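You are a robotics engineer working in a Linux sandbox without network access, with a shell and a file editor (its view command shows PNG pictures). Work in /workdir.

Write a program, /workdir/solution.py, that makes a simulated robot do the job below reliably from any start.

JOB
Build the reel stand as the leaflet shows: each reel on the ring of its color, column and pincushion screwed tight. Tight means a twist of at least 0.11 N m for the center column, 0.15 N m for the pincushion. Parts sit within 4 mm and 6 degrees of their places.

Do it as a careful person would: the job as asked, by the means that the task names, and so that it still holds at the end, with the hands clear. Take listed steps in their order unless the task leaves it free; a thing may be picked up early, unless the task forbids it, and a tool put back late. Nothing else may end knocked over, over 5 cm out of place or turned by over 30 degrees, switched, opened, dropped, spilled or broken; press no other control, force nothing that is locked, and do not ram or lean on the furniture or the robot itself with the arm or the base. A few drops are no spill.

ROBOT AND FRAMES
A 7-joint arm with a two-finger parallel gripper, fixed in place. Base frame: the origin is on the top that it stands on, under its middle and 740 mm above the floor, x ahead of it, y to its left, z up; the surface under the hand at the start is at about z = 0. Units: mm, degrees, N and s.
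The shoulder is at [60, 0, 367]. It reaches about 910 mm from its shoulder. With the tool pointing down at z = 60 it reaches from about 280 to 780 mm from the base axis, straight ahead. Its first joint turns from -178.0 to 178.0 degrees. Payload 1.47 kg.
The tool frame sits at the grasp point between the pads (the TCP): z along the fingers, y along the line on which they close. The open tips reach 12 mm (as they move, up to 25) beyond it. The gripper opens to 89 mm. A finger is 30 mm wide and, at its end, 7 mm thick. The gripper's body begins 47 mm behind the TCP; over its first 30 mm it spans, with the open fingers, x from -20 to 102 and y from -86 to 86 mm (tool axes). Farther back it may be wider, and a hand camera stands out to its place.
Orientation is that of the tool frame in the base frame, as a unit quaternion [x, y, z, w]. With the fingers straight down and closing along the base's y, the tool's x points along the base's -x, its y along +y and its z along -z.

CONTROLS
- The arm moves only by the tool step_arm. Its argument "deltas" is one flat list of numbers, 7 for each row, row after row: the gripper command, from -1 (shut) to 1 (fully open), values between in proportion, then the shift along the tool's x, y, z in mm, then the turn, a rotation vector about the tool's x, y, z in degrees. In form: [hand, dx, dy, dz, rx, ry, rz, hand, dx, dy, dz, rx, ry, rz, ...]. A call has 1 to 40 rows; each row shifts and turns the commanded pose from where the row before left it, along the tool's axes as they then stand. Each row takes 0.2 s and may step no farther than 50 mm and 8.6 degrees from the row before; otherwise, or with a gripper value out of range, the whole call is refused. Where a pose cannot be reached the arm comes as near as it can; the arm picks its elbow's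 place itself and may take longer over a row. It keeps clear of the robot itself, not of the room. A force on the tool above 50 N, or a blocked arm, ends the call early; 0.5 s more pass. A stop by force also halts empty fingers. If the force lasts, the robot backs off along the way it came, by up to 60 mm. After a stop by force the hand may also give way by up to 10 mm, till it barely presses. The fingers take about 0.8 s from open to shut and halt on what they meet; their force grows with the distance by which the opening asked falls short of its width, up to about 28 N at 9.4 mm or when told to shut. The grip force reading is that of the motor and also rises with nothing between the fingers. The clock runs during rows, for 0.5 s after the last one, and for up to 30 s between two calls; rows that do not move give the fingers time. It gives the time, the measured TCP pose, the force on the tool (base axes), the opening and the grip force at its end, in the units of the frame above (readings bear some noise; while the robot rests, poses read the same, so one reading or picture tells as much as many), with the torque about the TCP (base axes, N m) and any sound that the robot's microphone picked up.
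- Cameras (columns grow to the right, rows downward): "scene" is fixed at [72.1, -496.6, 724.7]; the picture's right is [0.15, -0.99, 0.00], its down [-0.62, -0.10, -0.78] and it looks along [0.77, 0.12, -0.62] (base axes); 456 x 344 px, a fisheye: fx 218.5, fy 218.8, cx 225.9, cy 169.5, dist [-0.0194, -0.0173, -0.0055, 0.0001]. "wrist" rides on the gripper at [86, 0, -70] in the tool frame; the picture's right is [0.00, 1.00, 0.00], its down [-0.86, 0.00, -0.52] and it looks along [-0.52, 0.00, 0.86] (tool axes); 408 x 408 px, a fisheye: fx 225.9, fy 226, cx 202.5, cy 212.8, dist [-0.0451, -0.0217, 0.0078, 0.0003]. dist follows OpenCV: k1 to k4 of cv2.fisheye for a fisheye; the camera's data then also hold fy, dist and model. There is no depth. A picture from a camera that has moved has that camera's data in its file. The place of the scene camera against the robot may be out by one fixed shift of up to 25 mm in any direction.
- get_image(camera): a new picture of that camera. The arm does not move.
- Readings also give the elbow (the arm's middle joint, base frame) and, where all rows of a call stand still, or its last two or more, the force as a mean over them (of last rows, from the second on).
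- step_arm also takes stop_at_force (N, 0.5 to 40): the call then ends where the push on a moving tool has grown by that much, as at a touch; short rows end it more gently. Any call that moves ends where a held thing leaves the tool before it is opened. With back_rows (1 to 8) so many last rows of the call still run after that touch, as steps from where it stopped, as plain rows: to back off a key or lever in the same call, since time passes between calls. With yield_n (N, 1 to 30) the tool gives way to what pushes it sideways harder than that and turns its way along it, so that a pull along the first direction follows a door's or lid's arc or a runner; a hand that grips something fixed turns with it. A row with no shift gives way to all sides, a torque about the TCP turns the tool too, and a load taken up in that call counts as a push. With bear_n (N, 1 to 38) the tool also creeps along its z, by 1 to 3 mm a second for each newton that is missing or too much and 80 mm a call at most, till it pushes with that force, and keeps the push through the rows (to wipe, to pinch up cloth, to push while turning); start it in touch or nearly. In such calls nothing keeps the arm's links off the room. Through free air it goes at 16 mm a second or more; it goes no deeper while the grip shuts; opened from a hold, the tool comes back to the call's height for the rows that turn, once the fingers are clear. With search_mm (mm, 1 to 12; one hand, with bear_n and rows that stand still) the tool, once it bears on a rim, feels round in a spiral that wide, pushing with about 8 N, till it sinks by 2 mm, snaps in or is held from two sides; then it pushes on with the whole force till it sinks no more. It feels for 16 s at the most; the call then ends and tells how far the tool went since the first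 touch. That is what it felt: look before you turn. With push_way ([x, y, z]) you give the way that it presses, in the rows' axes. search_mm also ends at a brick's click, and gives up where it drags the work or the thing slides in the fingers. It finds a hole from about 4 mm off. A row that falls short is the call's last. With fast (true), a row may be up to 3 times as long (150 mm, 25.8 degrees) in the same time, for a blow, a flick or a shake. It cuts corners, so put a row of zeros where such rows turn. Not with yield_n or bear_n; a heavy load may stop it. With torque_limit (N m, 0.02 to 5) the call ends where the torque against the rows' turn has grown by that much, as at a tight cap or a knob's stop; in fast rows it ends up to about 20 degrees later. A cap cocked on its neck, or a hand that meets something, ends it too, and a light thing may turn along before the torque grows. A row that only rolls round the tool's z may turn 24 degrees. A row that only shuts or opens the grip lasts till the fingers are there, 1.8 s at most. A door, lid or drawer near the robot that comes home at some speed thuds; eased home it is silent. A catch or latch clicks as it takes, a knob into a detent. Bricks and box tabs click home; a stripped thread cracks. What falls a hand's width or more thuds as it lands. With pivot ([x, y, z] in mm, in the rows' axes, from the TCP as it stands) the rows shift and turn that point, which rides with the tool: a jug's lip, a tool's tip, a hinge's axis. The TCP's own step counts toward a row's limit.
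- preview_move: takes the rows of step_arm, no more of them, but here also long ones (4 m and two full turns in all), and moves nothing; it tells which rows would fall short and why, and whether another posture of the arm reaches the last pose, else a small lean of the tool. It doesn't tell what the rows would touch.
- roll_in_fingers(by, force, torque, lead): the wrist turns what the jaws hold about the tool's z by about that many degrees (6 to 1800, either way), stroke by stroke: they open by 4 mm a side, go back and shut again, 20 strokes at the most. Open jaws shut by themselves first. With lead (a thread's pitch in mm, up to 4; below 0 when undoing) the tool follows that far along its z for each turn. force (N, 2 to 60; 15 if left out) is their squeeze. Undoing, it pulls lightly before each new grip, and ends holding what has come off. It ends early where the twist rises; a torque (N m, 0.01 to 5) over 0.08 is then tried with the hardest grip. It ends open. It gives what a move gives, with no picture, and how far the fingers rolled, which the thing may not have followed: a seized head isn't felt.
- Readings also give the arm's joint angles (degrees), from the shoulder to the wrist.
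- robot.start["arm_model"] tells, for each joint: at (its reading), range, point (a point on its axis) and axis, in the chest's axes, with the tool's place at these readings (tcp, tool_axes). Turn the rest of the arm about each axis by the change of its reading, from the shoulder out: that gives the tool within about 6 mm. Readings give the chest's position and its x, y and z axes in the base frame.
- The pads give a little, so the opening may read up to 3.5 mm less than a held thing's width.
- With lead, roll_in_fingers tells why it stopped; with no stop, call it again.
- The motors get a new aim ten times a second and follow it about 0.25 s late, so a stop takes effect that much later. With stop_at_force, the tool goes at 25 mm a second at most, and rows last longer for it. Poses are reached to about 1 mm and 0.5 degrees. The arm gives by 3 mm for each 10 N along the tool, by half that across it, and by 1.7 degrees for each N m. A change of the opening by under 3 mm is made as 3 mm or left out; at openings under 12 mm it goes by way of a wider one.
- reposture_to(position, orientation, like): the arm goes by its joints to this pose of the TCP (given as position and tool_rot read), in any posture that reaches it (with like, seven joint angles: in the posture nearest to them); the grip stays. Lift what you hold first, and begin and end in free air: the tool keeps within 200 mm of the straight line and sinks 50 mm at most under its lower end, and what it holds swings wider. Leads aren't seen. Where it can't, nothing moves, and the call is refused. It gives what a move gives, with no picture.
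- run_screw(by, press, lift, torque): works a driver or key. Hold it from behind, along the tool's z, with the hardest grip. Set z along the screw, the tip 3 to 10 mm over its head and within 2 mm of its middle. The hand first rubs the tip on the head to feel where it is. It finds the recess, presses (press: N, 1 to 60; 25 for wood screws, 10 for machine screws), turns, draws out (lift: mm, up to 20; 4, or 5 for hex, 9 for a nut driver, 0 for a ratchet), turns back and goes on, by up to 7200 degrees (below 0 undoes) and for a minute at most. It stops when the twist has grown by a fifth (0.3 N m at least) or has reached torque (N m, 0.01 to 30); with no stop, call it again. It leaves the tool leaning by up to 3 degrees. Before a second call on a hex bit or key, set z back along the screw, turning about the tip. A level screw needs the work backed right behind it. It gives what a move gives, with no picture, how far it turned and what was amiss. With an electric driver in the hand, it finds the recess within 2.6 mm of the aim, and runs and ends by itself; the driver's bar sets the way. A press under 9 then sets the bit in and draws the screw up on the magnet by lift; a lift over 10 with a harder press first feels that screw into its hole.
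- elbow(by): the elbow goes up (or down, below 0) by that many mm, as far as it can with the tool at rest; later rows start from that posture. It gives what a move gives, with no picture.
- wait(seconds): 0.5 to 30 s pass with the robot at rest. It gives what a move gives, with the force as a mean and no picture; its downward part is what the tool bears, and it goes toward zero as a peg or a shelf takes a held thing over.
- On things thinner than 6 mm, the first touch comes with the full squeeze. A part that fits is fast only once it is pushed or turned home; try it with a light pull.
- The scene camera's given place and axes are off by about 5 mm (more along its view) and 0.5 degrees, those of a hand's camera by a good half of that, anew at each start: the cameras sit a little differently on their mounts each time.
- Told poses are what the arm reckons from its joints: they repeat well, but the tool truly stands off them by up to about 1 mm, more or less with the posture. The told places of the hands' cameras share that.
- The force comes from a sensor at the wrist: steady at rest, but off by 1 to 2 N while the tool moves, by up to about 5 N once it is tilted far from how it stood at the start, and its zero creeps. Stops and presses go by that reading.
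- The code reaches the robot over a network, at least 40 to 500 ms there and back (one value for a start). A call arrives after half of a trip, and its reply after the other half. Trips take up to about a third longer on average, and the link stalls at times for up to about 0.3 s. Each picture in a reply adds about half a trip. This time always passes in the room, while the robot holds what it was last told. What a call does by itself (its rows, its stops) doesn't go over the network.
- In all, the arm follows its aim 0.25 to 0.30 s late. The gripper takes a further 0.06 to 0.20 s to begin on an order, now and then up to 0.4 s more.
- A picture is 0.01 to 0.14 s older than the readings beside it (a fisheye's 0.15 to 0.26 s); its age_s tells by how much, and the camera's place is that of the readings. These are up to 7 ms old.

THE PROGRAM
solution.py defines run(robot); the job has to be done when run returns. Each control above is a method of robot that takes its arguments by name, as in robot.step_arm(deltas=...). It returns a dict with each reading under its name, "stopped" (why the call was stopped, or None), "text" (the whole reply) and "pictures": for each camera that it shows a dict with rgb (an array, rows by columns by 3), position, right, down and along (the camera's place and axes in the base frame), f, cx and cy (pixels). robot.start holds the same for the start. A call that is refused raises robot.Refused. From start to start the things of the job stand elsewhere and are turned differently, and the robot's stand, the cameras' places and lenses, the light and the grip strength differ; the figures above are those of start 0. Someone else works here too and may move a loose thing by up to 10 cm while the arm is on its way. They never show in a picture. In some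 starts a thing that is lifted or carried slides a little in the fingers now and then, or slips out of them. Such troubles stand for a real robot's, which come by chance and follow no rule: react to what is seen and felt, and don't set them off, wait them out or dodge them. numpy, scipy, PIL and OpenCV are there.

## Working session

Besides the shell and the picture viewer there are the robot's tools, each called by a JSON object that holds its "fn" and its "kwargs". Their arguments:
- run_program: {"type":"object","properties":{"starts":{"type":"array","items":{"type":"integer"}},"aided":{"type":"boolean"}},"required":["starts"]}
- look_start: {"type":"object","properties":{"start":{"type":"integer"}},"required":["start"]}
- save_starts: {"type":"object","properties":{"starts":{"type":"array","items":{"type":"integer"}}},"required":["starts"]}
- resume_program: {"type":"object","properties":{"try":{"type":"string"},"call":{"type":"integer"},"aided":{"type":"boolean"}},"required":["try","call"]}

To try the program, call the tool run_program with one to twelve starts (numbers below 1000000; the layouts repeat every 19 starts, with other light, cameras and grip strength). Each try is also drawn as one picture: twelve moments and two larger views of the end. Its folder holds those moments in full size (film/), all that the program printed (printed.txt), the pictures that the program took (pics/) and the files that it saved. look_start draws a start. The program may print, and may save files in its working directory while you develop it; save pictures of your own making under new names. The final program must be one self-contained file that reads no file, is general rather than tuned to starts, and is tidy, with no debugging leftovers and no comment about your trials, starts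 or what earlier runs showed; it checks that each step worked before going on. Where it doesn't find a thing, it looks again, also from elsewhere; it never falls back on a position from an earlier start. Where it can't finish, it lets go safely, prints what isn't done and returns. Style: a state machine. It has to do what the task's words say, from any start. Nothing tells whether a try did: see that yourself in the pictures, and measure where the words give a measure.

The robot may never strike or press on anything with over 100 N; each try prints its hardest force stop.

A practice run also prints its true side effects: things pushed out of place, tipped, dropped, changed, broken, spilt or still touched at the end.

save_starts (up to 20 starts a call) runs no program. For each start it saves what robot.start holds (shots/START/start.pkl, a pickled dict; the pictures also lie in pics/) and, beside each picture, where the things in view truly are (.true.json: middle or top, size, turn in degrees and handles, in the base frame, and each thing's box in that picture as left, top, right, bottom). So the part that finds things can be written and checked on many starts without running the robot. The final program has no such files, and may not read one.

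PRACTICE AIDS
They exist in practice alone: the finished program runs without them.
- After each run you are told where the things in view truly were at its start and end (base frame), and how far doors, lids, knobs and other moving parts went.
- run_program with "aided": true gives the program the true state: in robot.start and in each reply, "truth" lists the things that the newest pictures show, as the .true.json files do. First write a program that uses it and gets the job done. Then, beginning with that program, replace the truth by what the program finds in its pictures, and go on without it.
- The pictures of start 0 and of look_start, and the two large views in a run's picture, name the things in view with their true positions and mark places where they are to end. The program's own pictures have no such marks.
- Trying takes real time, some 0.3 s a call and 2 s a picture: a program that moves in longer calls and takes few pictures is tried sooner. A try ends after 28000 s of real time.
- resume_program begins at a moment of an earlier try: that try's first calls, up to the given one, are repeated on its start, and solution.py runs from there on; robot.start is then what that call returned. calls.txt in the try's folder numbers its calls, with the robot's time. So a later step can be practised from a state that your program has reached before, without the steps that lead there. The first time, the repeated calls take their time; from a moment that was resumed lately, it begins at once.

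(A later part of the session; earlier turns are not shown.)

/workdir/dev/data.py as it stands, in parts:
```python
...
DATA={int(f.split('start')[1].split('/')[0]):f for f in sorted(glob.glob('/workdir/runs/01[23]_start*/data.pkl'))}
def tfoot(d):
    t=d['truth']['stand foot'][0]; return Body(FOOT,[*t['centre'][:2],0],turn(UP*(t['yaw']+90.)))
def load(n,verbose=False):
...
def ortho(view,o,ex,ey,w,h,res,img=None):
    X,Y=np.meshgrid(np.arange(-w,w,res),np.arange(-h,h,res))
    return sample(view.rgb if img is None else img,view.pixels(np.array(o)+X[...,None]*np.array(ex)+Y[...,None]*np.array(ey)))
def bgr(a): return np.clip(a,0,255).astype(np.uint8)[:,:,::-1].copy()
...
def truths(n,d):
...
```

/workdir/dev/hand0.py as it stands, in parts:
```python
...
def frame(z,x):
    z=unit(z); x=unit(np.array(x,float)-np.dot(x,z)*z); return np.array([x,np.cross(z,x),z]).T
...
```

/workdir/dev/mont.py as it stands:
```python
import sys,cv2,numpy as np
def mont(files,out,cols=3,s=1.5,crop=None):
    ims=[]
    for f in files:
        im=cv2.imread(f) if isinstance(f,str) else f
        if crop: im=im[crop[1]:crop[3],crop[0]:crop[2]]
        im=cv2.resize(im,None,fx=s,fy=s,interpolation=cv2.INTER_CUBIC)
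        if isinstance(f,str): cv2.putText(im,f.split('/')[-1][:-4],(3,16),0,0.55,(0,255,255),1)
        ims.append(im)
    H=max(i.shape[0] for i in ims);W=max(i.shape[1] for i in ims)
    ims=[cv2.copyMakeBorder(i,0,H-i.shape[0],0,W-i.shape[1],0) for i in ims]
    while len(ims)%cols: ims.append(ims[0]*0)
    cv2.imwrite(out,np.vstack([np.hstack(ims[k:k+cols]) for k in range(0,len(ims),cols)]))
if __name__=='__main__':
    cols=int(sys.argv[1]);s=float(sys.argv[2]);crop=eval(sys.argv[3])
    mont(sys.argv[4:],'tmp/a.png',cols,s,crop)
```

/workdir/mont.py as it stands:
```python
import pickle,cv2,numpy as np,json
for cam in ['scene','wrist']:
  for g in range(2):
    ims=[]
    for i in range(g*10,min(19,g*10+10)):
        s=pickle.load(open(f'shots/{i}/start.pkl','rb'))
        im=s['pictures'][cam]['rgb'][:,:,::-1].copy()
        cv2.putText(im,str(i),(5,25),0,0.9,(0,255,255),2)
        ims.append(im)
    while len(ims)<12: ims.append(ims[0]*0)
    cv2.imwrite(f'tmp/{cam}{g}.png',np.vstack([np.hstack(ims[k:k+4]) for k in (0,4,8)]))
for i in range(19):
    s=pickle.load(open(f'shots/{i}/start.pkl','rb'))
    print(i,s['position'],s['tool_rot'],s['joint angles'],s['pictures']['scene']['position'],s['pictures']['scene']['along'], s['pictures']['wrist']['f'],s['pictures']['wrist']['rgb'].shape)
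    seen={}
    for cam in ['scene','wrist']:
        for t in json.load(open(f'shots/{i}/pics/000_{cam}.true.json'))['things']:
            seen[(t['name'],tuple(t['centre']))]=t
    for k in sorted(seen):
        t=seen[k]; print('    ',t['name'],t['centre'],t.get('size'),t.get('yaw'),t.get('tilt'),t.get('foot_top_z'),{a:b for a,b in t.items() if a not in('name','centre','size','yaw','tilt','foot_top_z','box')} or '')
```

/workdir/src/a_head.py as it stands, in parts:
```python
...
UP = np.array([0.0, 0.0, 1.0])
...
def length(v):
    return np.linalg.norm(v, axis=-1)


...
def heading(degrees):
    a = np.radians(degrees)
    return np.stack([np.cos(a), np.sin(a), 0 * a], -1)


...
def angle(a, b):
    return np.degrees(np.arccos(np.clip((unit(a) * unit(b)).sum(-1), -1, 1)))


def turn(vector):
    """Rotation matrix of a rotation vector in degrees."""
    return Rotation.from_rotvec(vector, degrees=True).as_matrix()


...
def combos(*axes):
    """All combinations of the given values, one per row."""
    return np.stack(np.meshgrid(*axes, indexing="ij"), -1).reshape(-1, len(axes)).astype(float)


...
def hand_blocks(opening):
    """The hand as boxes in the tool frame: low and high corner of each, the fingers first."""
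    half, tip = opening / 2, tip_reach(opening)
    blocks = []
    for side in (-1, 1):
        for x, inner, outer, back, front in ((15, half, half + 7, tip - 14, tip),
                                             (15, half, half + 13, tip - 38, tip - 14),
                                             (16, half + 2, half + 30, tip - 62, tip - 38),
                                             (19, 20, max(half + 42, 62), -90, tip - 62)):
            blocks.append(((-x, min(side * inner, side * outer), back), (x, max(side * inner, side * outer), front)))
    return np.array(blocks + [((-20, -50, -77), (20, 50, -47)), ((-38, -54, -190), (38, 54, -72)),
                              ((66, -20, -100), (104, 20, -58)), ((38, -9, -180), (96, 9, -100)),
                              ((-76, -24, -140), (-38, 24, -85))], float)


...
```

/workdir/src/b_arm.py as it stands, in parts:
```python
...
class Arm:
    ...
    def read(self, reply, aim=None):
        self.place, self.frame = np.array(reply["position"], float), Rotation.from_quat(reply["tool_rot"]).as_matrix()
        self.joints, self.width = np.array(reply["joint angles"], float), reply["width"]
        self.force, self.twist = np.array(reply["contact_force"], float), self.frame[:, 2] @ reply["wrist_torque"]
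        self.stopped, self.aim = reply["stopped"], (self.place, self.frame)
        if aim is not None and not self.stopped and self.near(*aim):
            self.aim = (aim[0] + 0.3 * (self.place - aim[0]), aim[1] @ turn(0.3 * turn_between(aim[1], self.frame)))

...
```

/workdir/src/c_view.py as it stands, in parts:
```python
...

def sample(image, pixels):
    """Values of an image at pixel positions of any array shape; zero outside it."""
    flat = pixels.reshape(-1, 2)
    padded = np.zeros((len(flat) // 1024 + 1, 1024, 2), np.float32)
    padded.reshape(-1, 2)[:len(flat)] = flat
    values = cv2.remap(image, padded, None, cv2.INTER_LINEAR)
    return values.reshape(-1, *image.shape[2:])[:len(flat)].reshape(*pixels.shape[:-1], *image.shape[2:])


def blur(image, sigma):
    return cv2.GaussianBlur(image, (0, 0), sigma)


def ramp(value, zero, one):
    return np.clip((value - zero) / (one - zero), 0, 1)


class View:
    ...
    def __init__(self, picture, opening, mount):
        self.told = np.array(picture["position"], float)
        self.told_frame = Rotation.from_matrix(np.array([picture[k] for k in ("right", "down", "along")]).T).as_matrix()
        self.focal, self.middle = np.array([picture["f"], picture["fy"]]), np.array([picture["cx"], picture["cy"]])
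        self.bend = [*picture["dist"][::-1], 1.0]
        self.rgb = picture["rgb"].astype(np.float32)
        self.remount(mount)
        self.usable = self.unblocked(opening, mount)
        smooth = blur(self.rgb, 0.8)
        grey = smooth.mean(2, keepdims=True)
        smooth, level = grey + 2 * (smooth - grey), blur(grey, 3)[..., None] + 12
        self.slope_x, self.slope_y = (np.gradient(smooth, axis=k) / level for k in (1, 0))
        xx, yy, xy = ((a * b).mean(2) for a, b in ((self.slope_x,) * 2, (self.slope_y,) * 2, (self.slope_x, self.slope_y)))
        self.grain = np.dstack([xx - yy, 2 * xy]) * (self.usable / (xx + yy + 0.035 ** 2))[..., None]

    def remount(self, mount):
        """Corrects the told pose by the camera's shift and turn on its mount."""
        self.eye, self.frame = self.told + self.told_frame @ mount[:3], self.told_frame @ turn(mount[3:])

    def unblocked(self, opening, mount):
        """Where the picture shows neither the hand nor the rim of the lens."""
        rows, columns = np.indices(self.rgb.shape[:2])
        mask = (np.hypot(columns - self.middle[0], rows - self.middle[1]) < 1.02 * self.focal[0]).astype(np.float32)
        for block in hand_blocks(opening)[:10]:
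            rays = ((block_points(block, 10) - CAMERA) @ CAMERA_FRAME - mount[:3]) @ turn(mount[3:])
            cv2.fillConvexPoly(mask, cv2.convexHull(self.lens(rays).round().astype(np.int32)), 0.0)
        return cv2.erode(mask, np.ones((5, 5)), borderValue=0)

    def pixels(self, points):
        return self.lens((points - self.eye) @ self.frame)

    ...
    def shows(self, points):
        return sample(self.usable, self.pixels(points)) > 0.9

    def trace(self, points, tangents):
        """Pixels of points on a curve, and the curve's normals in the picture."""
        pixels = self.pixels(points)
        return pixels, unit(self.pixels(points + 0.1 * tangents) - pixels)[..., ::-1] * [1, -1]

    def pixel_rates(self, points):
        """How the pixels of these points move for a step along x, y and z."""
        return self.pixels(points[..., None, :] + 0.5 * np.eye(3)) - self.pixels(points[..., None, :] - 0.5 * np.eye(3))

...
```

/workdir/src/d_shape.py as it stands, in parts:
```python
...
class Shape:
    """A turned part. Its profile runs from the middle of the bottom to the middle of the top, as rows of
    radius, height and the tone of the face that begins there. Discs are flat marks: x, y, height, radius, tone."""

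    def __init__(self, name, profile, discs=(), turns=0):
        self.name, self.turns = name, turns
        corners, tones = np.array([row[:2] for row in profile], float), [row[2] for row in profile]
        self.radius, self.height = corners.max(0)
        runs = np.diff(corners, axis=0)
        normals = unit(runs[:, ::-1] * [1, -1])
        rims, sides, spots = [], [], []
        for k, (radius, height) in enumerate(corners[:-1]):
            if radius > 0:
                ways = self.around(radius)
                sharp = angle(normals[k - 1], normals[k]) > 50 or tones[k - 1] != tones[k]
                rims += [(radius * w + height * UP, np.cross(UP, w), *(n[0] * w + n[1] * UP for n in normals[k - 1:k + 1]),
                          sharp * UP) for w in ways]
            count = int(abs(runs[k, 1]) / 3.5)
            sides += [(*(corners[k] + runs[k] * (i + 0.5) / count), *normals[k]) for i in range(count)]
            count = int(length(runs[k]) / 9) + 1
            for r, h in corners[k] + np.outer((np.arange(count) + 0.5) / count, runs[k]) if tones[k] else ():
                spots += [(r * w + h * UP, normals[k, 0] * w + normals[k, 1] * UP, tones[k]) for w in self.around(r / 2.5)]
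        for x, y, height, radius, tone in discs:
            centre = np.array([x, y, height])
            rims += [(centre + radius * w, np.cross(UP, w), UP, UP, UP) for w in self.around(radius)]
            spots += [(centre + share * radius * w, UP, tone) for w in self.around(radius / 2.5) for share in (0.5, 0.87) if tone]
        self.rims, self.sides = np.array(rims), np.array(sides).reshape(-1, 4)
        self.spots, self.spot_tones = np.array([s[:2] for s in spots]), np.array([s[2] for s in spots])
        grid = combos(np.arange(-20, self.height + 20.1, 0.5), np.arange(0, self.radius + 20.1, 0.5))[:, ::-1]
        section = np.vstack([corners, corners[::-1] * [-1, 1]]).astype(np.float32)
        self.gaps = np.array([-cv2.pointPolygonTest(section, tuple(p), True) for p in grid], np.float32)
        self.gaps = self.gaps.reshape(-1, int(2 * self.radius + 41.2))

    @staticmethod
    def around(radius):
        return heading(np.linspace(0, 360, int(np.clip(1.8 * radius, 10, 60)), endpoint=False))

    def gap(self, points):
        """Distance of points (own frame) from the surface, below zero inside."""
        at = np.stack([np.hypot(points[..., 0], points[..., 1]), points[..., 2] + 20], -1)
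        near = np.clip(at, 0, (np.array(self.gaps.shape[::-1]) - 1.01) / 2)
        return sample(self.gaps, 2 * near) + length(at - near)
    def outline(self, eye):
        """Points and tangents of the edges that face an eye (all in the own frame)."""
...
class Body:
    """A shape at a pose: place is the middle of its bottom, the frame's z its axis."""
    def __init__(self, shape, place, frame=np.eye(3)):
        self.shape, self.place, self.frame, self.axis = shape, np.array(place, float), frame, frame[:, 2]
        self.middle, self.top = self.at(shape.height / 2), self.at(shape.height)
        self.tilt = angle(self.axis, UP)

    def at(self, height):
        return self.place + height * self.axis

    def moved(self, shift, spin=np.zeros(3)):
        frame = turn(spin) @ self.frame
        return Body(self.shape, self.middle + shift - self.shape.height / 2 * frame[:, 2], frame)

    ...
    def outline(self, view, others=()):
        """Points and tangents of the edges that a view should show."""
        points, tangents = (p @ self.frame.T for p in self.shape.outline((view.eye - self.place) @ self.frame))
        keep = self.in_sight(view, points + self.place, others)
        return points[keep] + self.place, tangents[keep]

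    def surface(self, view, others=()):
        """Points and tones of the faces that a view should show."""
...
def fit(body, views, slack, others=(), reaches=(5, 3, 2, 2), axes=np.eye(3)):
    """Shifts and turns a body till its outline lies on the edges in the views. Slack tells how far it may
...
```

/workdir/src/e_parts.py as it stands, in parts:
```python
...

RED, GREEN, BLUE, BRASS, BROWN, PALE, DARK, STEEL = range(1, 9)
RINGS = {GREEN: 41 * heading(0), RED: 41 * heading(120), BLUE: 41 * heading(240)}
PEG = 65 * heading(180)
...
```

View /workdir/tmp/a.png

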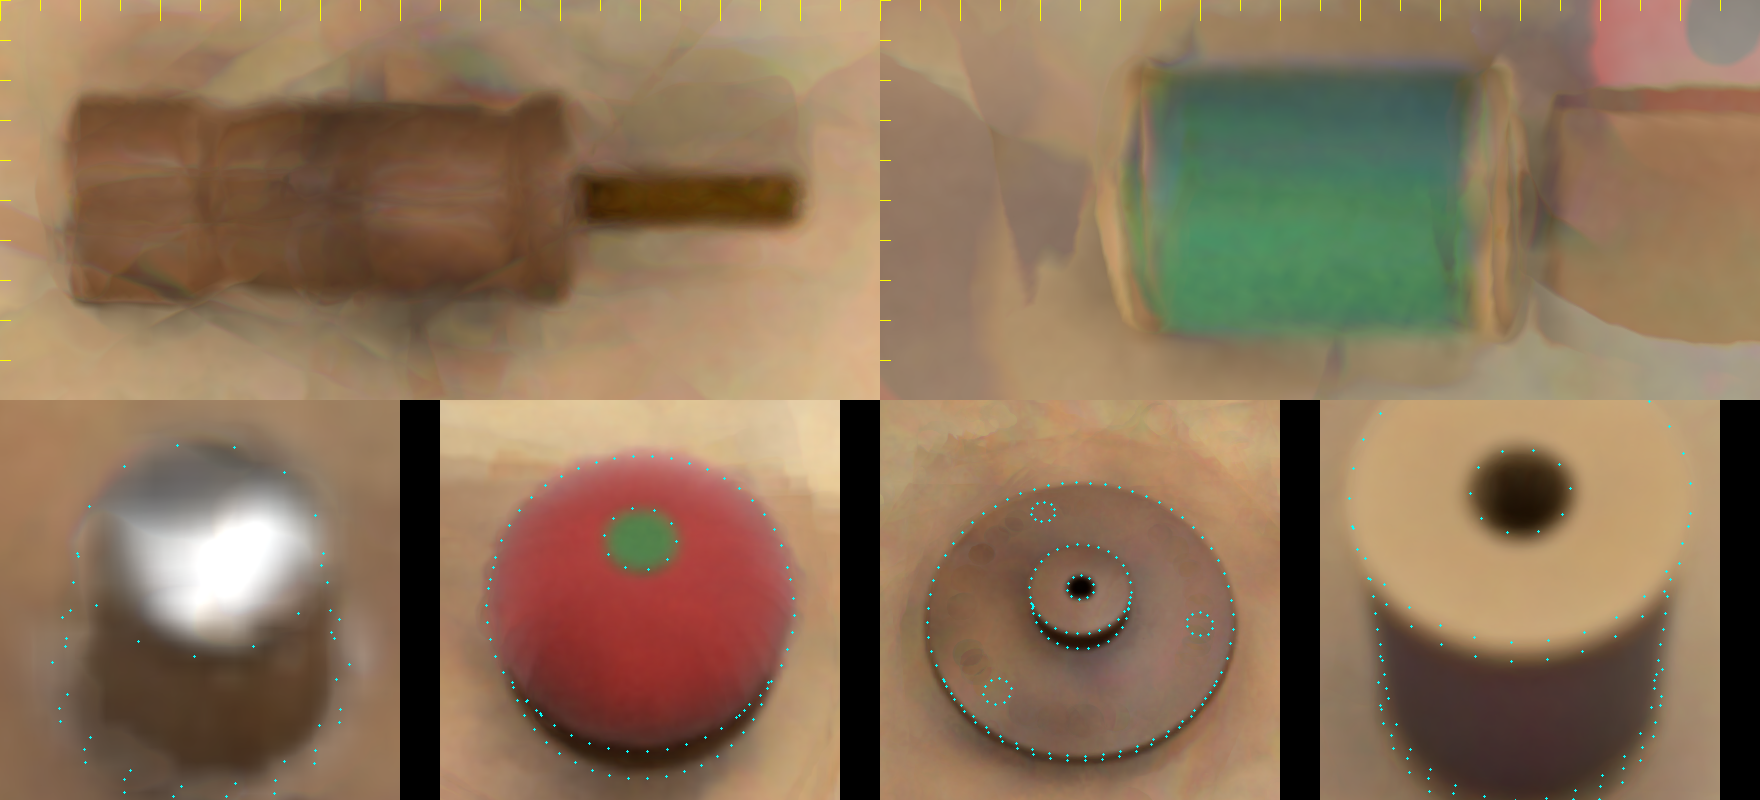

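```bash
cd /workdir; python3 - <<'E'
s=open('src/e_parts.py').read()
a=s.index('FOOT = ')
s=s[:a]+'''FOOT = Shape("foot", [(0, 0, 0), (83, 0, 0), (86, 4, 0), (84, 13, 0), (78.5, 26.2, 0), (0, 26.2, 0)],
             [(*at[:2], 26.2, 22.4, tone) for tone, at in RINGS.items()], turns=1)
COLUMN = Shape("centre column", [(0, 0, BROWN), (12.9, 0, BROWN), (12.9, 13, BROWN), (11.6, 16, BROWN), (12.4, 22, BROWN),
                                 (12, 47, BROWN), (11, 54, BROWN), (12.9, 57.5, BROWN), (12.9, 61.5, BROWN),
                                 (3.3, 61.5, BRASS), (3.3, 90, BRASS), (0, 90, 0)])
ROD = Shape("rod", [(0, 0, BRASS), (2, 0, BRASS), (3, 2, BRASS), (3, 85, BRASS), (2, 87, BRASS), (0, 87, 0)])
REELS = {tone: Shape(f"{name} reel", [(0, 0, DARK), (5.1, 0, PALE), (17.2, 0, 0), (17.2, 3.5, 0), (16.4, 3.5, tone),
                                      (16.4, 42.5, 0), (17.2, 42.5, 0), (17.2, 46, PALE), (5.1, 46, DARK), (0, 46, 0)])
         for tone, name in ((GREEN, "green"), (RED, "red"), (BLUE, "blue"))}
THIMBLE = Shape("thimble", [(0, 0, 0), (9.6, 0, 0), (8.8, 3, 0), (7.7, 18, STEEL), (5.5, 21, STEEL), (0, 22, 0)])
PLATE = Shape("top plate", [(0, 0, BROWN), (52.3, 0, BROWN), (52.3, 6, BROWN), (16.7, 6, BROWN), (16.7, 18, BROWN),
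                            (4.4, 18, DARK), (0, 18, 0)], [(*at[:2], 6, 4.4, 0) for at in RINGS.values()], turns=3)
CUSHION = Shape("pincushion", [(0, 0, BROWN), (25.3, 0, BROWN), (25.8, 13, RED), (28, 22, RED), (26, 31, RED),
                               (19, 39, RED), (5.8, 44, GREEN), (0, 45, 0)])


'''
open('src/e_parts.py','w').write(s)
s=open('src/a_head.py').read()
s=s.replace("(15, half, half + 13, tip - 38, tip - 14)","(15, half, half + 12, tip - 39, tip - 14)").replace("(16, half + 2, half + 30, tip - 62, tip - 38)","(14, half + 1, half + 27, tip - 60, tip - 39)").replace("-90, tip - 62)","-90, tip - 60)")
open('src/a_head.py','w').write(s)
E
rm tmp/truth*.pkl; python3 - <<'E'
import sys; sys.path.insert(0,'dev')
from data import *
C={}
def uvl(rgb): 
    l=np.log(rgb+4); return np.stack([l[...,0]-l[...,1],l[...,2]-l[...,1],l.mean(-1)],-1)
for n in DATA:
    d=load(n); foot=tfoot(d); tab=[]
    t=d['truth']['stand leaflet'][0]; c=np.array([*t['centre'][:2],0.]); bb=heading(t['yaw']+90.); u=np.cross(UP,bb)
    for v in d['views']:
        if v.tag in('foot','high','survey'):
            P=foot.place+heading(np.arange(0,360,5.))*105; P=P[v.shows(P)]
            if len(P)>40: tab.append(np.median(uvl(sample(v.rgb,v.pixels(P))),0))
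            P=c-102*bb+np.outer(np.arange(-190,190,10.),u)+(bb*.52+UP*.86)*6; P=P[v.shows(P)]
            if len(P): C.setdefault('paper',[]).append((n,uvl(sample(v.rgb,v.pixels(P)))))
            P=foot.place-np.outer(np.arange(100,160,5.),foot.frame[:,0]*-1); P=P[v.shows(P)]
            if len(P): C.setdefault('table',[]).append((n,uvl(sample(v.rgb,v.pixels(P)))))
            P,T=foot.surface(v)
            for k in set(T): C.setdefault(f'ring{k}',[]).append((n,uvl(sample(v.rgb,v.pixels(P[T==k])))))
            for nm in ('reel board','top parts board'):
                t2=d['truth'][nm][0]; P=np.array([*t2['centre'][:2],8])+combos([-20,0,20,40,-40],[-10,10],[0]); P=P[v.shows(P)]
                if len(P): C.setdefault('board',[]).append((n,uvl(sample(v.rgb,v.pixels(P)))))
    tab=np.array(tab); print(n,tab.mean(0),tab.std(0)); C.setdefault('ref',{})[n]=tab.mean(0)
    for b,vs in truths(n,d):
        for v in vs:
            P,T=b.surface(v)
            for k in set(T): C.setdefault(f'{b.shape.name[-4:]}{k}',[]).append((n,uvl(sample(v.rgb,v.pixels(P[T==k])))))
ref=C.pop('ref'); m=np.mean(list(ref.values()),0)
for k,L in sorted(C.items()):
    a=np.vstack([x-(ref[n]-m)*[1,1,0] for n,x in L]); p=np.percentile(a,[5,25,50,75,95],0); print(k.ljust(6),'u',p[:,0],'v',p[:,1],'L',p[[0,2,4],2])
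E
```

```text
Traceback (most recent call last):
  File "<stdin>", line 2, in <module>
  File "/workdir/dev/data.py", line 6, in <module>
    exec(''.join(open(f).read() for f in sorted(glob.glob('/workdir/src/[a-g]_*.py'))))
    ~~~~^^^^^^^^^^^^^^^^^^^^^^^^^^^^^^^^^^^^^^^^^^^^^^^^^^^^^^^^^^^^^^^^^^^^^^^^^^^^^^^
  File "<string>", line 470, in <module>
  File "<string>", line 340, in __init__
ValueError: cannot reshape array of size 17226 into shape (67)
```

```bash
cd /workdir; python3 - <<'E'
s=open('src/d_shape.py').read()
a=s.index('        grid = combos(np.arange(-20'); b=s.index('    @staticmethod')
s=s[:a]+'''        section = np.vstack([corners, corners[::-1] * [-1, 1]]).astype(np.float32)
        self.gaps = np.array([[-cv2.pointPolygonTest(section, (r, h), True) for r in np.arange(0, self.radius + 20, 0.5)]
                              for h in np.arange(-20, self.height + 20, 0.5)], np.float32)

'''+s[b:]
open('src/d_shape.py','w').write(s)
E
cat > tmp/col.py <<'E'
import sys; sys.path.insert(0,'dev')
from data import *
C={}
def uvl(rgb): 
    l=np.log(rgb+4); return np.stack([l[...,0]-l[...,1],l[...,2]-l[...,1],l.mean(-1)],-1)
for n in DATA:
    d=load(n); foot=tfoot(d); tab=[]
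    t=d['truth']['stand leaflet'][0]; c=np.array([*t['centre'][:2],0.]); bb=heading(t['yaw']+90.); u=np.cross(UP,bb)
    for v in d['views']:
        if v.tag in('foot','high','survey'):
            P=foot.place+heading(np.arange(0,360,5.))*105; P=P[v.shows(P)]
            if len(P)>40: tab.append(np.median(uvl(sample(v.rgb,v.pixels(P))),0))
            P=c-102*bb+np.outer(np.arange(-190,190,10.),u)+(bb*.52+UP*.86)*20; P=P[v.shows(P)]
            if len(P) and n!=45: C.setdefault('paper',[]).append((n,uvl(sample(v.rgb,v.pixels(P)))))
            P=foot.place-np.outer(np.arange(100,160,5.),foot.frame[:,0]*-1); P=P[v.shows(P)]
            if len(P): C.setdefault('table',[]).append((n,uvl(sample(v.rgb,v.pixels(P)))))
            P,T=foot.surface(v)
            for k in set(T): C.setdefault(f'ring{k}',[]).append((n,uvl(sample(v.rgb,v.pixels(P[T==k])))))
            for nm in ('reel board','top parts board'):
                t2=d['truth'][nm][0]; P=np.array([*t2['centre'][:2],8])+combos([-20,0,20,40,-40],[-10,10],[0]); P=P[v.shows(P)]
                if len(P): C.setdefault('board',[]).append((n,uvl(sample(v.rgb,v.pixels(P)))))
    tab=np.array(tab); print(n,tab.mean(0),tab.std(0)); C.setdefault('ref',{})[n]=tab.mean(0)
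    for b,vs in truths(n,d):
        for v in vs:
            P,T=b.surface(v)
            for k in set(T): C.setdefault(f'{b.shape.name[-4:]}{k}',[]).append((n,uvl(sample(v.rgb,v.pixels(P[T==k])))))
ref=C.pop('ref'); m=np.mean(list(ref.values()),0)
for k,L in sorted(C.items()):
    a=np.vstack([x-(ref[n]-m)*[1,1,0] for n,x in L]); p=np.percentile(a,[5,25,50,75,95],0); print(k.ljust(6),'u',p[:,0],'v',p[:,1],'L',p[[0,2,4],2])
E
python3 tmp/col.py
```

```text
40 [ 0.17 -0.24  5.06] [0.   0.01 0.19]
40 top plate [ 0.36  1.47 -0.42] 0.67
50 [ 0.15 -0.27  5.07] [0.01 0.01 0.08]
39 [ 0.12 -0.21  5.02] [0.01 0.01 0.06]
41 [ 0.12 -0.24  5.07] [0.01 0.02 0.06]
41 pincushion [-2.28  0.43 -0.05] 0.67
41 thimble [-2.21 -0.87  0.04] 0.56
42 [ 0.1  -0.2   5.24] [0.01 0.01 0.06]
43 [ 0.19 -0.29  5.  ] [0.01 0.01 0.08]
45 [ 0.14 -0.27  5.07] [0.   0.01 0.06]
45 cotton reel [-0.42 -1.42 -0.5 ] 0.72
47 [ 0.12 -0.22  5.09] [0.01 0.01 0.08]
49 [ 0.11 -0.19  5.36] [0.02 0.01 0.05]
49 thimble [1.37 1.17 0.05] 0.62
51 [ 0.13 -0.27  5.07] [0.01 0.02 0.08]
52 [ 0.16 -0.26  5.01] [0.01 0.01 0.09]
52 center column [ 1.09  1.25 -0.46] 0.25
52 pincushion [ 1.82 -1.14 -0.26] 0.61
52 thimble [2.31 1.02 0.03] 0.63
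53 [ 0.15 -0.27  5.06] [0.01 0.01 0.08]
53 center column [-1.33  0.35  1.56] 0.13
55 [ 0.12 -0.26  5.03] [0.   0.01 0.07]
57 [ 0.14 -0.26  4.96] [0.   0.01 0.06]
board  u [0.19 0.27 0.3  0.32 0.4 ] v [-0.43 -0.36 -0.32 -0.27 -0.13] L [3.76 4.58 4.96]
hion1  u [0.41 0.59 0.77 0.93 1.05] v [-0.21 -0.11 -0.07 -0.05 -0.03] L [3.57 4.24 4.74]
hion2  u [-0.44 -0.41 -0.39 -0.33 -0.14] v [-0.53 -0.51 -0.5  -0.48 -0.44] L [3.94 4.37 4.59]
hion5  u [0.27 0.36 0.43 0.49 0.6 ] v [-0.74 -0.6  -0.49 -0.4  -0.29] L [2.84 3.49 4.31]
late5  u [0.14 0.21 0.29 0.34 0.42] v [-0.42 -0.31 -0.23 -0.15 -0.09] L [3.36 4.25 4.84]
late7  u [0.33 0.47 0.56 0.66 0.8 ] v [-0.79 -0.52 -0.37 -0.24 -0.04] L [1.65 2.11 2.99]
lumn4  u [0.17 0.25 0.34 0.42 0.57] v [-1.86 -1.1  -0.47 -0.24 -0.12] L [2.8  3.92 4.58]
lumn5  u [0.13 0.23 0.33 0.38 0.42] v [-0.57 -0.43 -0.36 -0.27 -0.16] L [3.46 4.12 4.85]
mble8  u [-0.01  0.01  0.03  0.06  0.15] v [-0.15 -0.06 -0.02 -0.01  0.01] L [4.2  4.91 5.53]
paper  u [0.03 0.04 0.05 0.05 0.07] v [-0.1  -0.08 -0.07 -0.06 -0.05] L [4.62 5.08 5.38]
reel1  u [0.48 0.61 0.69 0.77 0.92] v [-0.39 -0.29 -0.21 -0.16 -0.09] L [3.36 3.98 4.66]
reel2  u [-0.6  -0.52 -0.36 -0.2   0.02] v [-0.5  -0.45 -0.41 -0.38 -0.32] L [3.46 4.35 4.81]
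reel3  u [-0.33 -0.16 -0.08  0.02  0.14] v [-0.07  0.1   0.21  0.3   0.43] L [3.57 4.13 4.75]
reel6  u [0.16 0.18 0.2  0.22 0.28] v [-0.46 -0.38 -0.34 -0.31 -0.27] L [4.11 4.93 5.3 ]
reel7  u [0.23 0.28 0.33 0.43 0.57] v [-1.09 -0.82 -0.61 -0.5  -0.36] L [2.44 3.52 4.39]
ring1  u [0.84 0.93 0.98 1.02 1.05] v [-0.12 -0.09 -0.07 -0.06 -0.04] L [4.4  4.59 4.86]
ring2  u [-0.68 -0.65 -0.6  -0.53 -0.42] v [-0.46 -0.45 -0.44 -0.42 -0.4 ] L [4.33 4.61 4.91]
ring3  u [-0.48 -0.45 -0.4  -0.33 -0.22] v [0.37 0.42 0.45 0.47 0.49] L [4.51 4.69 4.98]
rod4   u [0.18 0.28 0.36 0.44 0.55] v [-1.64 -1.18 -0.76 -0.48 -0.26] L [3.51 4.17 4.98]
table  u [0.11 0.13 0.13 0.14 0.17] v [-0.3  -0.26 -0.24 -0.23 -0.22] L [4.48 5.05 5.35]
```

```bash
cd /workdir; python3 - <<'E'
s=open('src/c_view.py').read()
s=s.replace('''/ (xx + yy + 0.035 ** 2))[..., None]
''','''/ (xx + yy + 0.035 ** 2))[..., None]
        self.soft_grain, self.tones = blur(self.grain, 1.0), self.find_tones()

    def find_tones(self):
        """How well each pixel matches each tone, with the table top as the white balance."""
        logs = np.log(blur(self.rgb, 0.6) + 4)
        u, v, grey = logs[..., 0] - logs[..., 1] - 0.135, logs[..., 2] - logs[..., 1] + 0.24, np.exp(logs.mean(2))
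        table = (np.hypot(u, v) < 0.1) & (self.usable > 0)
        if table.sum() > 3000:
            u, v = u - np.median(u[table]), v - np.median(v[table])
        red, brass = ramp(u + v / 2, 0.26, 0.42), ramp(-u - v, 0.05, 0.25) * ramp(u, -0.1, 0)
        tones = {RED: red, BRASS: brass, GREEN: ramp(u, -0.1, -0.28) * ramp(v, 0.12, 0), BLUE: ramp(v - u / 2, 0.34, 0.46),
                 BROWN: ramp(u, 0.01, 0.08) * (1 - red) * (1 - brass), DARK: ramp(grey / blur(grey, 4), 0.8, 0.5),
                 PALE: ramp(np.hypot(u - 0.07, (v + 0.1) / 1.6), 0.17, 0.09), TABLE: ramp(np.hypot(u, v / 1.4), 0.09, 0.05),
                 NEUTRAL: ramp(np.hypot(u + 0.1, v - 0.2), 0.15, 0.08) * ramp(grey, 35, 60)}
        return {tone: (match * self.usable).astype(np.float32) for tone, match in tones.items()}
''')
s=s.replace('''def sample(''','''RED, GREEN, BLUE, BRASS, BROWN, PALE, DARK, NEUTRAL, TABLE = range(1, 10)


def sample(''',1)
open('src/c_view.py','w').write(s)
s=open('src/e_parts.py').read()
s=s.replace("RED, GREEN, BLUE, BRASS, BROWN, PALE, DARK, STEEL = range(1, 9)\n","").replace('STEEL','NEUTRAL')
open('src/e_parts.py','w').write(s)
E
python3 - <<'E'
import sys; sys.path.insert(0,'dev')
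from data import *
ims=[]
for n in (40,45,49,53):
    d=load(n); foot=tfoot(d); vs=[v for v in d['views'] if v.tag in('high','survey','foot')]
    def cons(k,z,s=0):
        A=[ortho(v,foot.place+UP*z,foot.frame[:,1],foot.frame[:,0],430,260,2,blur(v.tones[k],s) if s else v.tones[k]) for v in vs]; M=[ortho(v,foot.place+UP*z,foot.frame[:,1],foot.frame[:,0],430,260,2,v.usable) for v in vs]
        return sum(A)/(sum(M)+.5)
    mx=lambda k,zs: np.max([cons(k,z) for z in zs],0)
    ims+=[bgr(255*np.dstack([cons(RED,26),cons(GREEN,26),cons(BLUE,26)])),bgr(255*np.dstack([mx(BRASS,[13,21,28])*1.5,mx(BRASS,[50,70])*1.5,mx(NEUTRAL,[20,29])])),bgr(255*np.dstack([cons(BROWN,15),mx(DARK,[35]),0*cons(DARK,0)])),bgr(255*np.dstack([cons(NEUTRAL,0),cons(TABLE,0),cons(NEUTRAL,0)]))]
mont(ims,'tmp/a.png',4,1)
E
```

```text
(no output)
```

View /workdir/tmp/a.png

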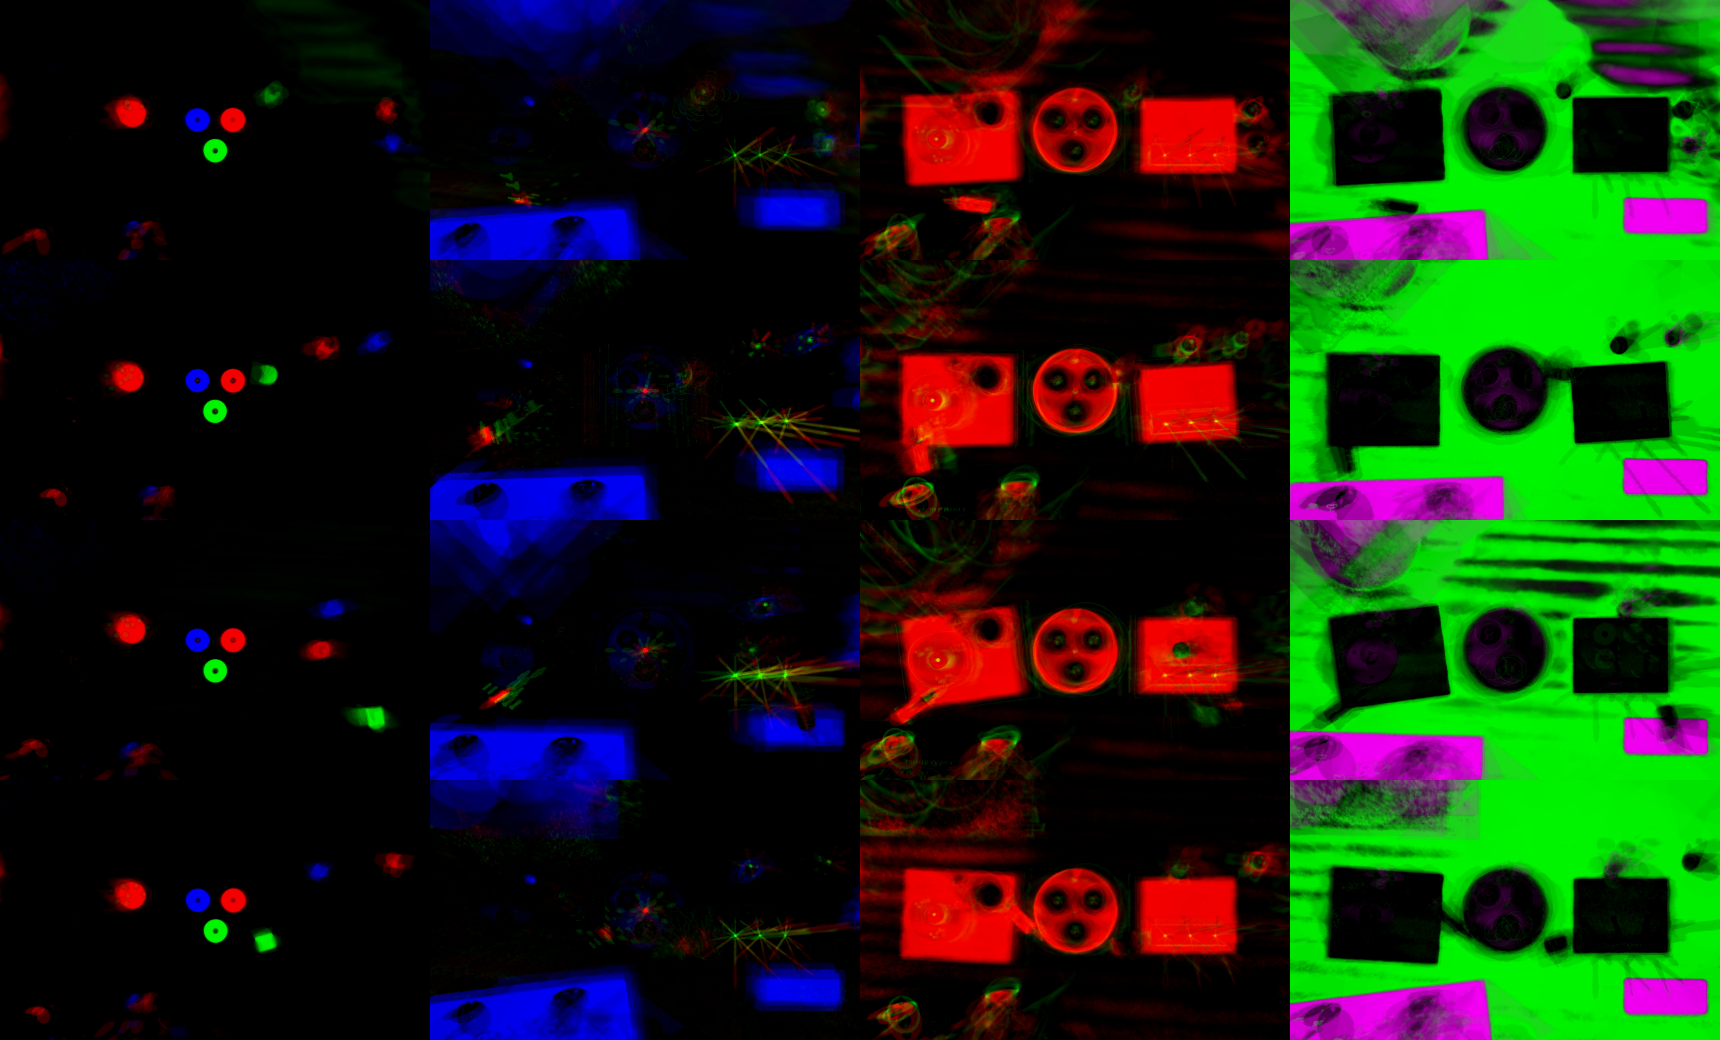

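```bash
cd /workdir; python3 - <<'E'
s=open('src/c_view.py').read()
a=s.index("        red, brass = ramp"); b=s.index("        return {tone:")
s=s[:a]+'''        red, brass = ramp(u + v / 2, 0.26, 0.42), ramp(-u - v, 0.05, 0.25) * ramp(u, -0.1, 0)
        glare = ramp(self.rgb[..., 0], 238, 250) * ramp(v, 0.19, 0.15)
        tones = {RED: red, GREEN: ramp(u, -0.1, -0.28) * ramp(v, 0.12, 0) * (1 - glare), BLUE: ramp(v - u / 2, 0.34, 0.46),
                 BRASS: brass, BROWN: ramp(u, 0.01, 0.08) * (1 - red) * (1 - brass), DARK: ramp(grey / blur(grey, 4), 0.8, 0.5),
                 PALE: np.maximum(ramp(np.hypot(u - 0.07, (v + 0.1) / 1.6), 0.17, 0.09), glare),
                 TABLE: np.maximum(ramp(np.hypot(u, v / 1.4), 0.12, 0.08), glare),
                 WHITE: ramp(np.hypot(u + 0.1, v - 0.2), 0.15, 0.08) * ramp(grey, 50, 85) * (1 - glare)}
'''+s[b:]
s=s.replace('NEUTRAL','WHITE')
open('src/c_view.py','w').write(s)
s=open('src/d_shape.py').read()
s=s.replace('''    def __init__(self, name, profile, discs=(), turns=0):
        self.name, self.turns = name, turns
''','''    def __init__(self, name, profile, cue, rests, discs=(), fold=0):
        self.name, self.cue, self.rests, self.fold = name, cue, rests, fold
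''').replace('''x, y, height, radius, tone."""''','''x, y, height, radius, tone.
    The cue is the spot that shows best: tone, place and size. Rests are the ways it may lie: tilt, number of
    directions and heights of what it may lie on. Fold tells how often its marks repeat in one turn."""''')
s=s.replace("self.radius, self.height = corners.max(0)","self.corners, (self.radius, self.height) = corners, corners.max(0)")
s=s.replace('''        self.tilt = angle(self.axis, UP)
''','''        self.tilt = angle(self.axis, UP)
        self.lowest = self.place[2] + (shape.corners @ [-np.hypot(*self.axis[:2]), self.axis[2]]).min()
''')
open('src/d_shape.py','w').write(s)
E
cat > src/e_parts.py <<'E'
# ---------------------------------------------------------------- the parts

RINGS = {GREEN: 41 * heading(0), RED: 41 * heading(120), BLUE: 41 * heading(240)}       # in the foot's frame
PEG = 65 * heading(180)
DECK = 26.2                                 # height of the foot's top
LEVELS = (0, 8, DECK)                       # table, board, foot

FOOT = Shape("foot", [(0, 0, 0), (83, 0, 0), (86, 4, 0), (84, 13, 0), (78.5, DECK, 0), (0, DECK, 0)],
             (GREEN, RINGS[GREEN] + DECK * UP, 12), [(0, 48, [0])],
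             [(*at[:2], DECK, 22.4, tone) for tone, at in RINGS.items()], fold=1)
COLUMN = Shape("centre column", [(0, 0, BROWN), (12.9, 0, BROWN), (12.9, 13, BROWN), (11.6, 16, BROWN), (12.4, 22, BROWN),
                                 (12, 47, BROWN), (11, 54, BROWN), (12.9, 57.5, BROWN), (12.9, 61.5, BROWN),
                                 (3.3, 61.5, BRASS), (3.3, 90, BRASS), (0, 90, 0)],
               (BRASS, 76 * UP, 4), [(0, 1, LEVELS), (90, 40, LEVELS), (78, 30, [0]), (101, 30, [0])])
ROD = Shape("rod", [(0, 0, BRASS), (2, 0, BRASS), (3, 2, BRASS), (3, 85, BRASS), (2, 87, BRASS), (0, 87, 0)],
            (BRASS, 44 * UP, 3), [(0, 1, [9]), (90, 60, LEVELS), (83, 60, [0]), (70, 60, [0])])
REELS = {tone: Shape(f"{name} reel", [(0, 0, DARK), (5.1, 0, PALE), (17.2, 0, 0), (17.2, 3.5, 0), (16.4, 3.5, tone),
                                      (16.4, 42.5, 0), (17.2, 42.5, 0), (17.2, 46, PALE), (5.1, 46, DARK), (0, 46, 0)],
                     (tone, 23 * UP, 9), [(0, 1, LEVELS), (90, 24, LEVELS), (15, 8, [0]), (35, 12, [0]), (55, 16, [0]), (76, 20, [0])])
         for tone, name in ((GREEN, "green"), (RED, "red"), (BLUE, "blue"))}
THIMBLE = Shape("thimble", [(0, 0, 0), (9.6, 0, 0), (8.8, 3, 0), (7.7, 18, WHITE), (5.5, 21, WHITE), (0, 22, 0)],
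                (WHITE, 20 * UP, 4), [(0, 1, LEVELS), (96, 16, LEVELS), (22, 8, [0])])
PLATE = Shape("top plate", [(0, 0, BROWN), (52.3, 0, BROWN), (52.3, 6, BROWN), (16.7, 6, BROWN), (16.7, 18, BROWN),
                            (4.4, 18, DARK), (0, 18, 0)],
              (DARK, 18 * UP, 3), [(0, 16, (17, 8, 0)), (12, 12, (0, 8)), (25, 16, (0, 8))],
              [(*at[:2], 6, 4.4, 0) for at in RINGS.values()], fold=3)
CUSHION = Shape("pincushion", [(0, 0, BROWN), (25.3, 0, BROWN), (25.8, 13, RED), (28, 22, RED), (26, 31, RED),
                               (19, 39, RED), (5.8, 44, GREEN), (0, 45, 0)],
                (RED, 26 * UP, 14), [(0, 1, LEVELS)] + [(tilt, 18, (0, 8)) for tilt in (20, 40, 65, 90, 120)])


E
cat > src/f_find.py <<'E'
# ---------------------------------------------------------------- finding things

def agreement(views, tone, points):
    """The share of the views that show this tone at these points."""
    total, seen = 0, 0.5
    for view in views:
        pixels = view.pixels(points)
        total, seen = total + sample(view.tones[tone], pixels), seen + sample(view.usable, pixels)
    return total / seen


def floor_plan(centre, reach, step):
    """A square grid of points on the table."""
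    span = np.arange(-reach, reach + 1, step)
    return combos(centre[0] + span, centre[1] + span, [0]).reshape(len(span), len(span), 3)


def match(body, views, others=(), shifts=np.zeros((1, 3))):
    """How well the views show this body, from 0 to about 1, for each of some small shifts."""
    edge, count, tones = np.zeros(len(shifts)), 12, {}
    for view in views:
        moves = (shifts @ view.pixel_rates(body.middle))[:, None]
        pixels, normals = view.trace(*body.outline(view, others))
        doubled = np.stack([normals[:, 0] ** 2 - normals[:, 1] ** 2, 2 * normals.prod(1)], 1)
        edge, count = edge + (sample(view.soft_grain, pixels + moves) * doubled).sum((1, 2)), count + len(pixels)
        points, expected = body.surface(view, others)
        for tone in set(expected):
            tones.setdefault(tone, []).append(sample(view.tones[tone], view.pixels(points[expected == tone]) + moves))
    shares = {tone: np.hstack(found).mean(1) for tone, found in tones.items()}
    colour = (shares.get(body.shape.cue[0], 0) + np.mean(list(shares.values()) or [0], 0)) / 2
    return 0.75 * edge / count + 0.45 * colour


def best_views(views, point, count):
    return sorted((v for v in views if v.shows(point)), key=lambda v: length(v.eye - point))[:count]


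def seeds(shape, views, centre, reach, others):
    """Places where the views agree on the shape's cue, the best first."""
    tone, spot, size = shape.cue
    step = 3 if size < 6 else 6
    plan = floor_plan(centre, reach, step)
    levels = {round((level + spot[2] * np.cos(np.radians(tilt)) + 0.8 * shape.radius * np.sin(np.radians(tilt))) / 8) * 8
              for tilt, _, supports in shape.rests for level in supports}
    found = []
    for level in levels:
        share = agreement(views, tone, plan + level * UP)
        peaks = blur(share, size / step * 0.7) - blur(share, size / step * 3)
        for i, j in np.argwhere((peaks == cv2.dilate(peaks, np.ones((5, 5)))) & (peaks > 0.05)):
            found.append((peaks[i, j], plan[i, j] + level * UP))
    places = []
    for _, place in sorted(found, key=lambda f: -f[0])[:300]:
        if all(length((place - p)[:2]) > 10 for p in places) and all(body.gap(place) > 2 for body in others):
            places.append(place)
    return places


def settle(body, views, others=()):
    """Fits a body that is roughly placed."""
    if body.shape.fold and body.shape is not FOOT:
        spins = [body.moved(0, spin * body.axis) for spin in np.arange(0, 360 / body.shape.fold, 6)]
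        body = max(spins, key=lambda b: match(b, views, others)[0])
    level = body.tilt < 1
    for _ in range(2):
        body = fit(body, views, [4, 4, 0.05, 0.02, 0.02, 4] if body.shape is FOOT else [4, 4, 2] + [0.3 if level else 4] * 2 + [4], others)
    return body


def search(shape, seed, views, others):
    """The pose of a shape that best explains the views, with its cue near the seed."""
    span = np.arange(-12, 12.1, 3 if shape.radius > 5 else 2)
    tried = []
    for tilt, count, supports in shape.rests:
        shifts = combos(span, span, supports)
        for yaw in np.arange(count) * 360 / count / (shape.fold if shape.fold and not tilt else 1):
            frame = turn(yaw * UP) @ turn([0, tilt, 0])
            body = Body(shape, seed - frame @ shape.cue[1], frame)
            body = body.moved(-body.lowest * UP)
            scores = match(body, views, shifts=shifts)
            tried.append((scores.max() + 0.03 * (not tilt), body.moved(shifts[scores.argmax()])))
    fitted = []
    for _, body in sorted(tried, key=lambda t: -t[0])[:3]:
        if body.tilt > 60:
            slides = np.outer(np.linspace(-0.5, 0.5, 31) * shape.height, body.axis * [1, 1, 0])
            body = body.moved(slides[match(body, views, others, slides).argmax()])
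        body = settle(body, views, others)
        fitted.append((match(body, views, others)[0] + 0.02 * (body.tilt < 3) - (body.lowest < -5), body))
    return max(fitted, key=lambda f: f[0])


def find(shape, views, centre, reach, others=(), wanted=1):
    """The best matches of a shape within reach of a centre, with their scores."""
    found = []
    for seed in seeds(shape, views, centre, reach, others)[:4 + 3 * wanted]:
        if all(body.gap(seed) > 4 for score, body in found if score > SURE):
            score, body = search(shape, seed, best_views(views, seed, 4), others)
            if all(other.gap(body.middle) > 0 for other in others):
                found.append((score, body))
        if sum(score > SURE for score, _ in found) >= wanted:
            break
    found.sort(key=lambda f: -f[0])
    return [f for k, f in enumerate(found) if all(f[1].gap(better.middle) > 3 for _, better in found[:k])]


def find_leaflet(views, centre):
    """The middle of the leaflet's front edge and the direction in which it leans, or None."""
    plan = floor_plan(centre, 640, 4)
    paper = agreement(views, WHITE, plan) * (PLINTH.gap(plan) > 110)
    sign, middle, best = (paper - agreement(views, TABLE, plan)).astype(np.float32), len(plan) // 2, (0.0, None)
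    for yaw in np.arange(0, 360, 1.5):
        warp = cv2.getRotationMatrix2D((middle, middle), -yaw, 1)
        turned = cv2.warpAffine(sign, warp, sign.shape)
        sheet, end = cv2.blur(turned, (105, 10)), cv2.blur(turned, (12, 10))
        score = np.minimum(np.roll(sheet, -5, 0), np.roll(-sheet, 5, 0) + 0.3) + 0.3 * np.roll(-sheet, 5, 0)
        score -= 0.1 * (np.roll(end, (-5, 58), (0, 1)) + np.roll(end, (-5, -58), (0, 1)))
        i, j = np.unravel_index(score.argmax(), score.shape)
        if score[i, j] > best[0]:
            best = (score[i, j], (plan[middle, middle] + turn(yaw * UP) @ [4 * (i - middle) - 2, 4 * (j - middle), 0], yaw))
    return best


SURE = 0.72
E
cat > src/g_room.py <<'E'
# ---------------------------------------------------------------- obstacles

class Box:
    def __init__(self, middle, half, frame=np.eye(3)):
        self.middle, self.half, self.frame = np.array(middle, float), np.array(half, float), frame

    def gap(self, points):
        over = abs((points - self.middle) @ self.frame) - self.half
        return length(np.maximum(over, 0)) + np.minimum(over.max(-1), 0)


PLINTH = Box([-1, 41, 50], [140, 174, 51])
E
cat > tmp/t1.py <<'E'
import sys; sys.path.insert(0,'dev')
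from data import *
for n in [int(a) for a in sys.argv[1:]] or DATA:
    d=load(n); foot=tfoot(d); t0=time.time(); T=[b for b,_ in truths(n,d)]
    r=find(FOOT,d['views'][:1],[300,0],660); line=f'{n} foot1 '+' '.join(f'{s:.2f}/{length(b.place-foot.place):.0f}' for s,b in r[:2])
    hv=[v for v in d['views'] if v.tag in('high',)]; vs=[v for v in d['views'] if v.tag in('high','survey','foot')]
    t=d['truth']['stand leaflet'][0]; bb=heading(t['yaw']+90.); c=np.array([*t['centre'][:2],0.])-102*bb
    for V in (hv,vs):
        s,(p,yaw)=find_leaflet(V,foot.place); line+=f' | leaf {s:.2f} {(p-c)@bb:.0f} {(p-c)@np.cross(UP,bb):.0f} {(yaw-t["yaw"]-90+180)%360-180:.1f}'
    known=[foot]; line+=f' t{time.time()-t0:.0f}\n   '
    for sh in (CUSHION,PLATE,*REELS.values(),ROD,COLUMN,THIMBLE):
        t0=time.time(); w=3 if sh is ROD else 1; r=find(sh,vs,foot.place,500,known,w)
        line+=f' {sh.name[:5]}'
        for s,b in r[:w+1]:
            tb=min([x for x in T if x.shape is sh] or [foot],key=lambda x:length(x.middle-b.middle)); a=angle(b.axis,tb.axis)
            if 'reel' in sh.name or sh is ROD: a=min(a,180-a)
            line+=f' {s:.2f}/{length(b.middle-tb.middle):.0f}/{a:.0f}'
        line+=f' t{time.time()-t0:.0f};'; known+=[b for s,b in r[:w]]
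    print(line,flush=True)
E
export OMP_NUM_THREADS=1 OPENBLAS_NUM_THREADS=1; time (python3 tmp/t1.py 40 50 39 41 42 43 45 > tmp/o1.txt & python3 tmp/t1.py 47 49 51 52 53 55 57 > tmp/o2.txt; wait); cat tmp/o1.txt tmp/o2.txt
```

```text
Traceback (most recent call last):
  File "/workdir/tmp/t1.py", line 5, in <module>
    r=find(FOOT,d['views'][:1],[300,0],660); line=f'{n} foot1 '+' '.join(f'{s:.2f}/{length(b.place-foot.place):.0f}' for s,b in r[:2])
  File "<string>", line 610, in find
  File "<string>", line 549, in best_views
  File "<string>", line 549, in <genexpr>
  File "<string>", line 302, in shows
  File "<string>", line 234, in sample
TypeError: reshape() takes exactly 1 argument (0 given)
Traceback (most recent call last):
  File "/workdir/tmp/t1.py", line 5, in <module>
    r=find(FOOT,d['views'][:1],[300,0],660); line=f'{n} foot1 '+' '.join(f'{s:.2f}/{length(b.place-foot.place):.0f}' for s,b in r[:2])
  File "<string>", line 610, in find
  File "<string>", line 549, in best_views
  File "<string>", line 549, in <genexpr>
  File "<string>", line 302, in shows
  File "<string>", line 234, in sample
TypeError: reshape() takes exactly 1 argument (0 given)

real	0m2.226s
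user	0m3.225s
sys	0m1.058s
```

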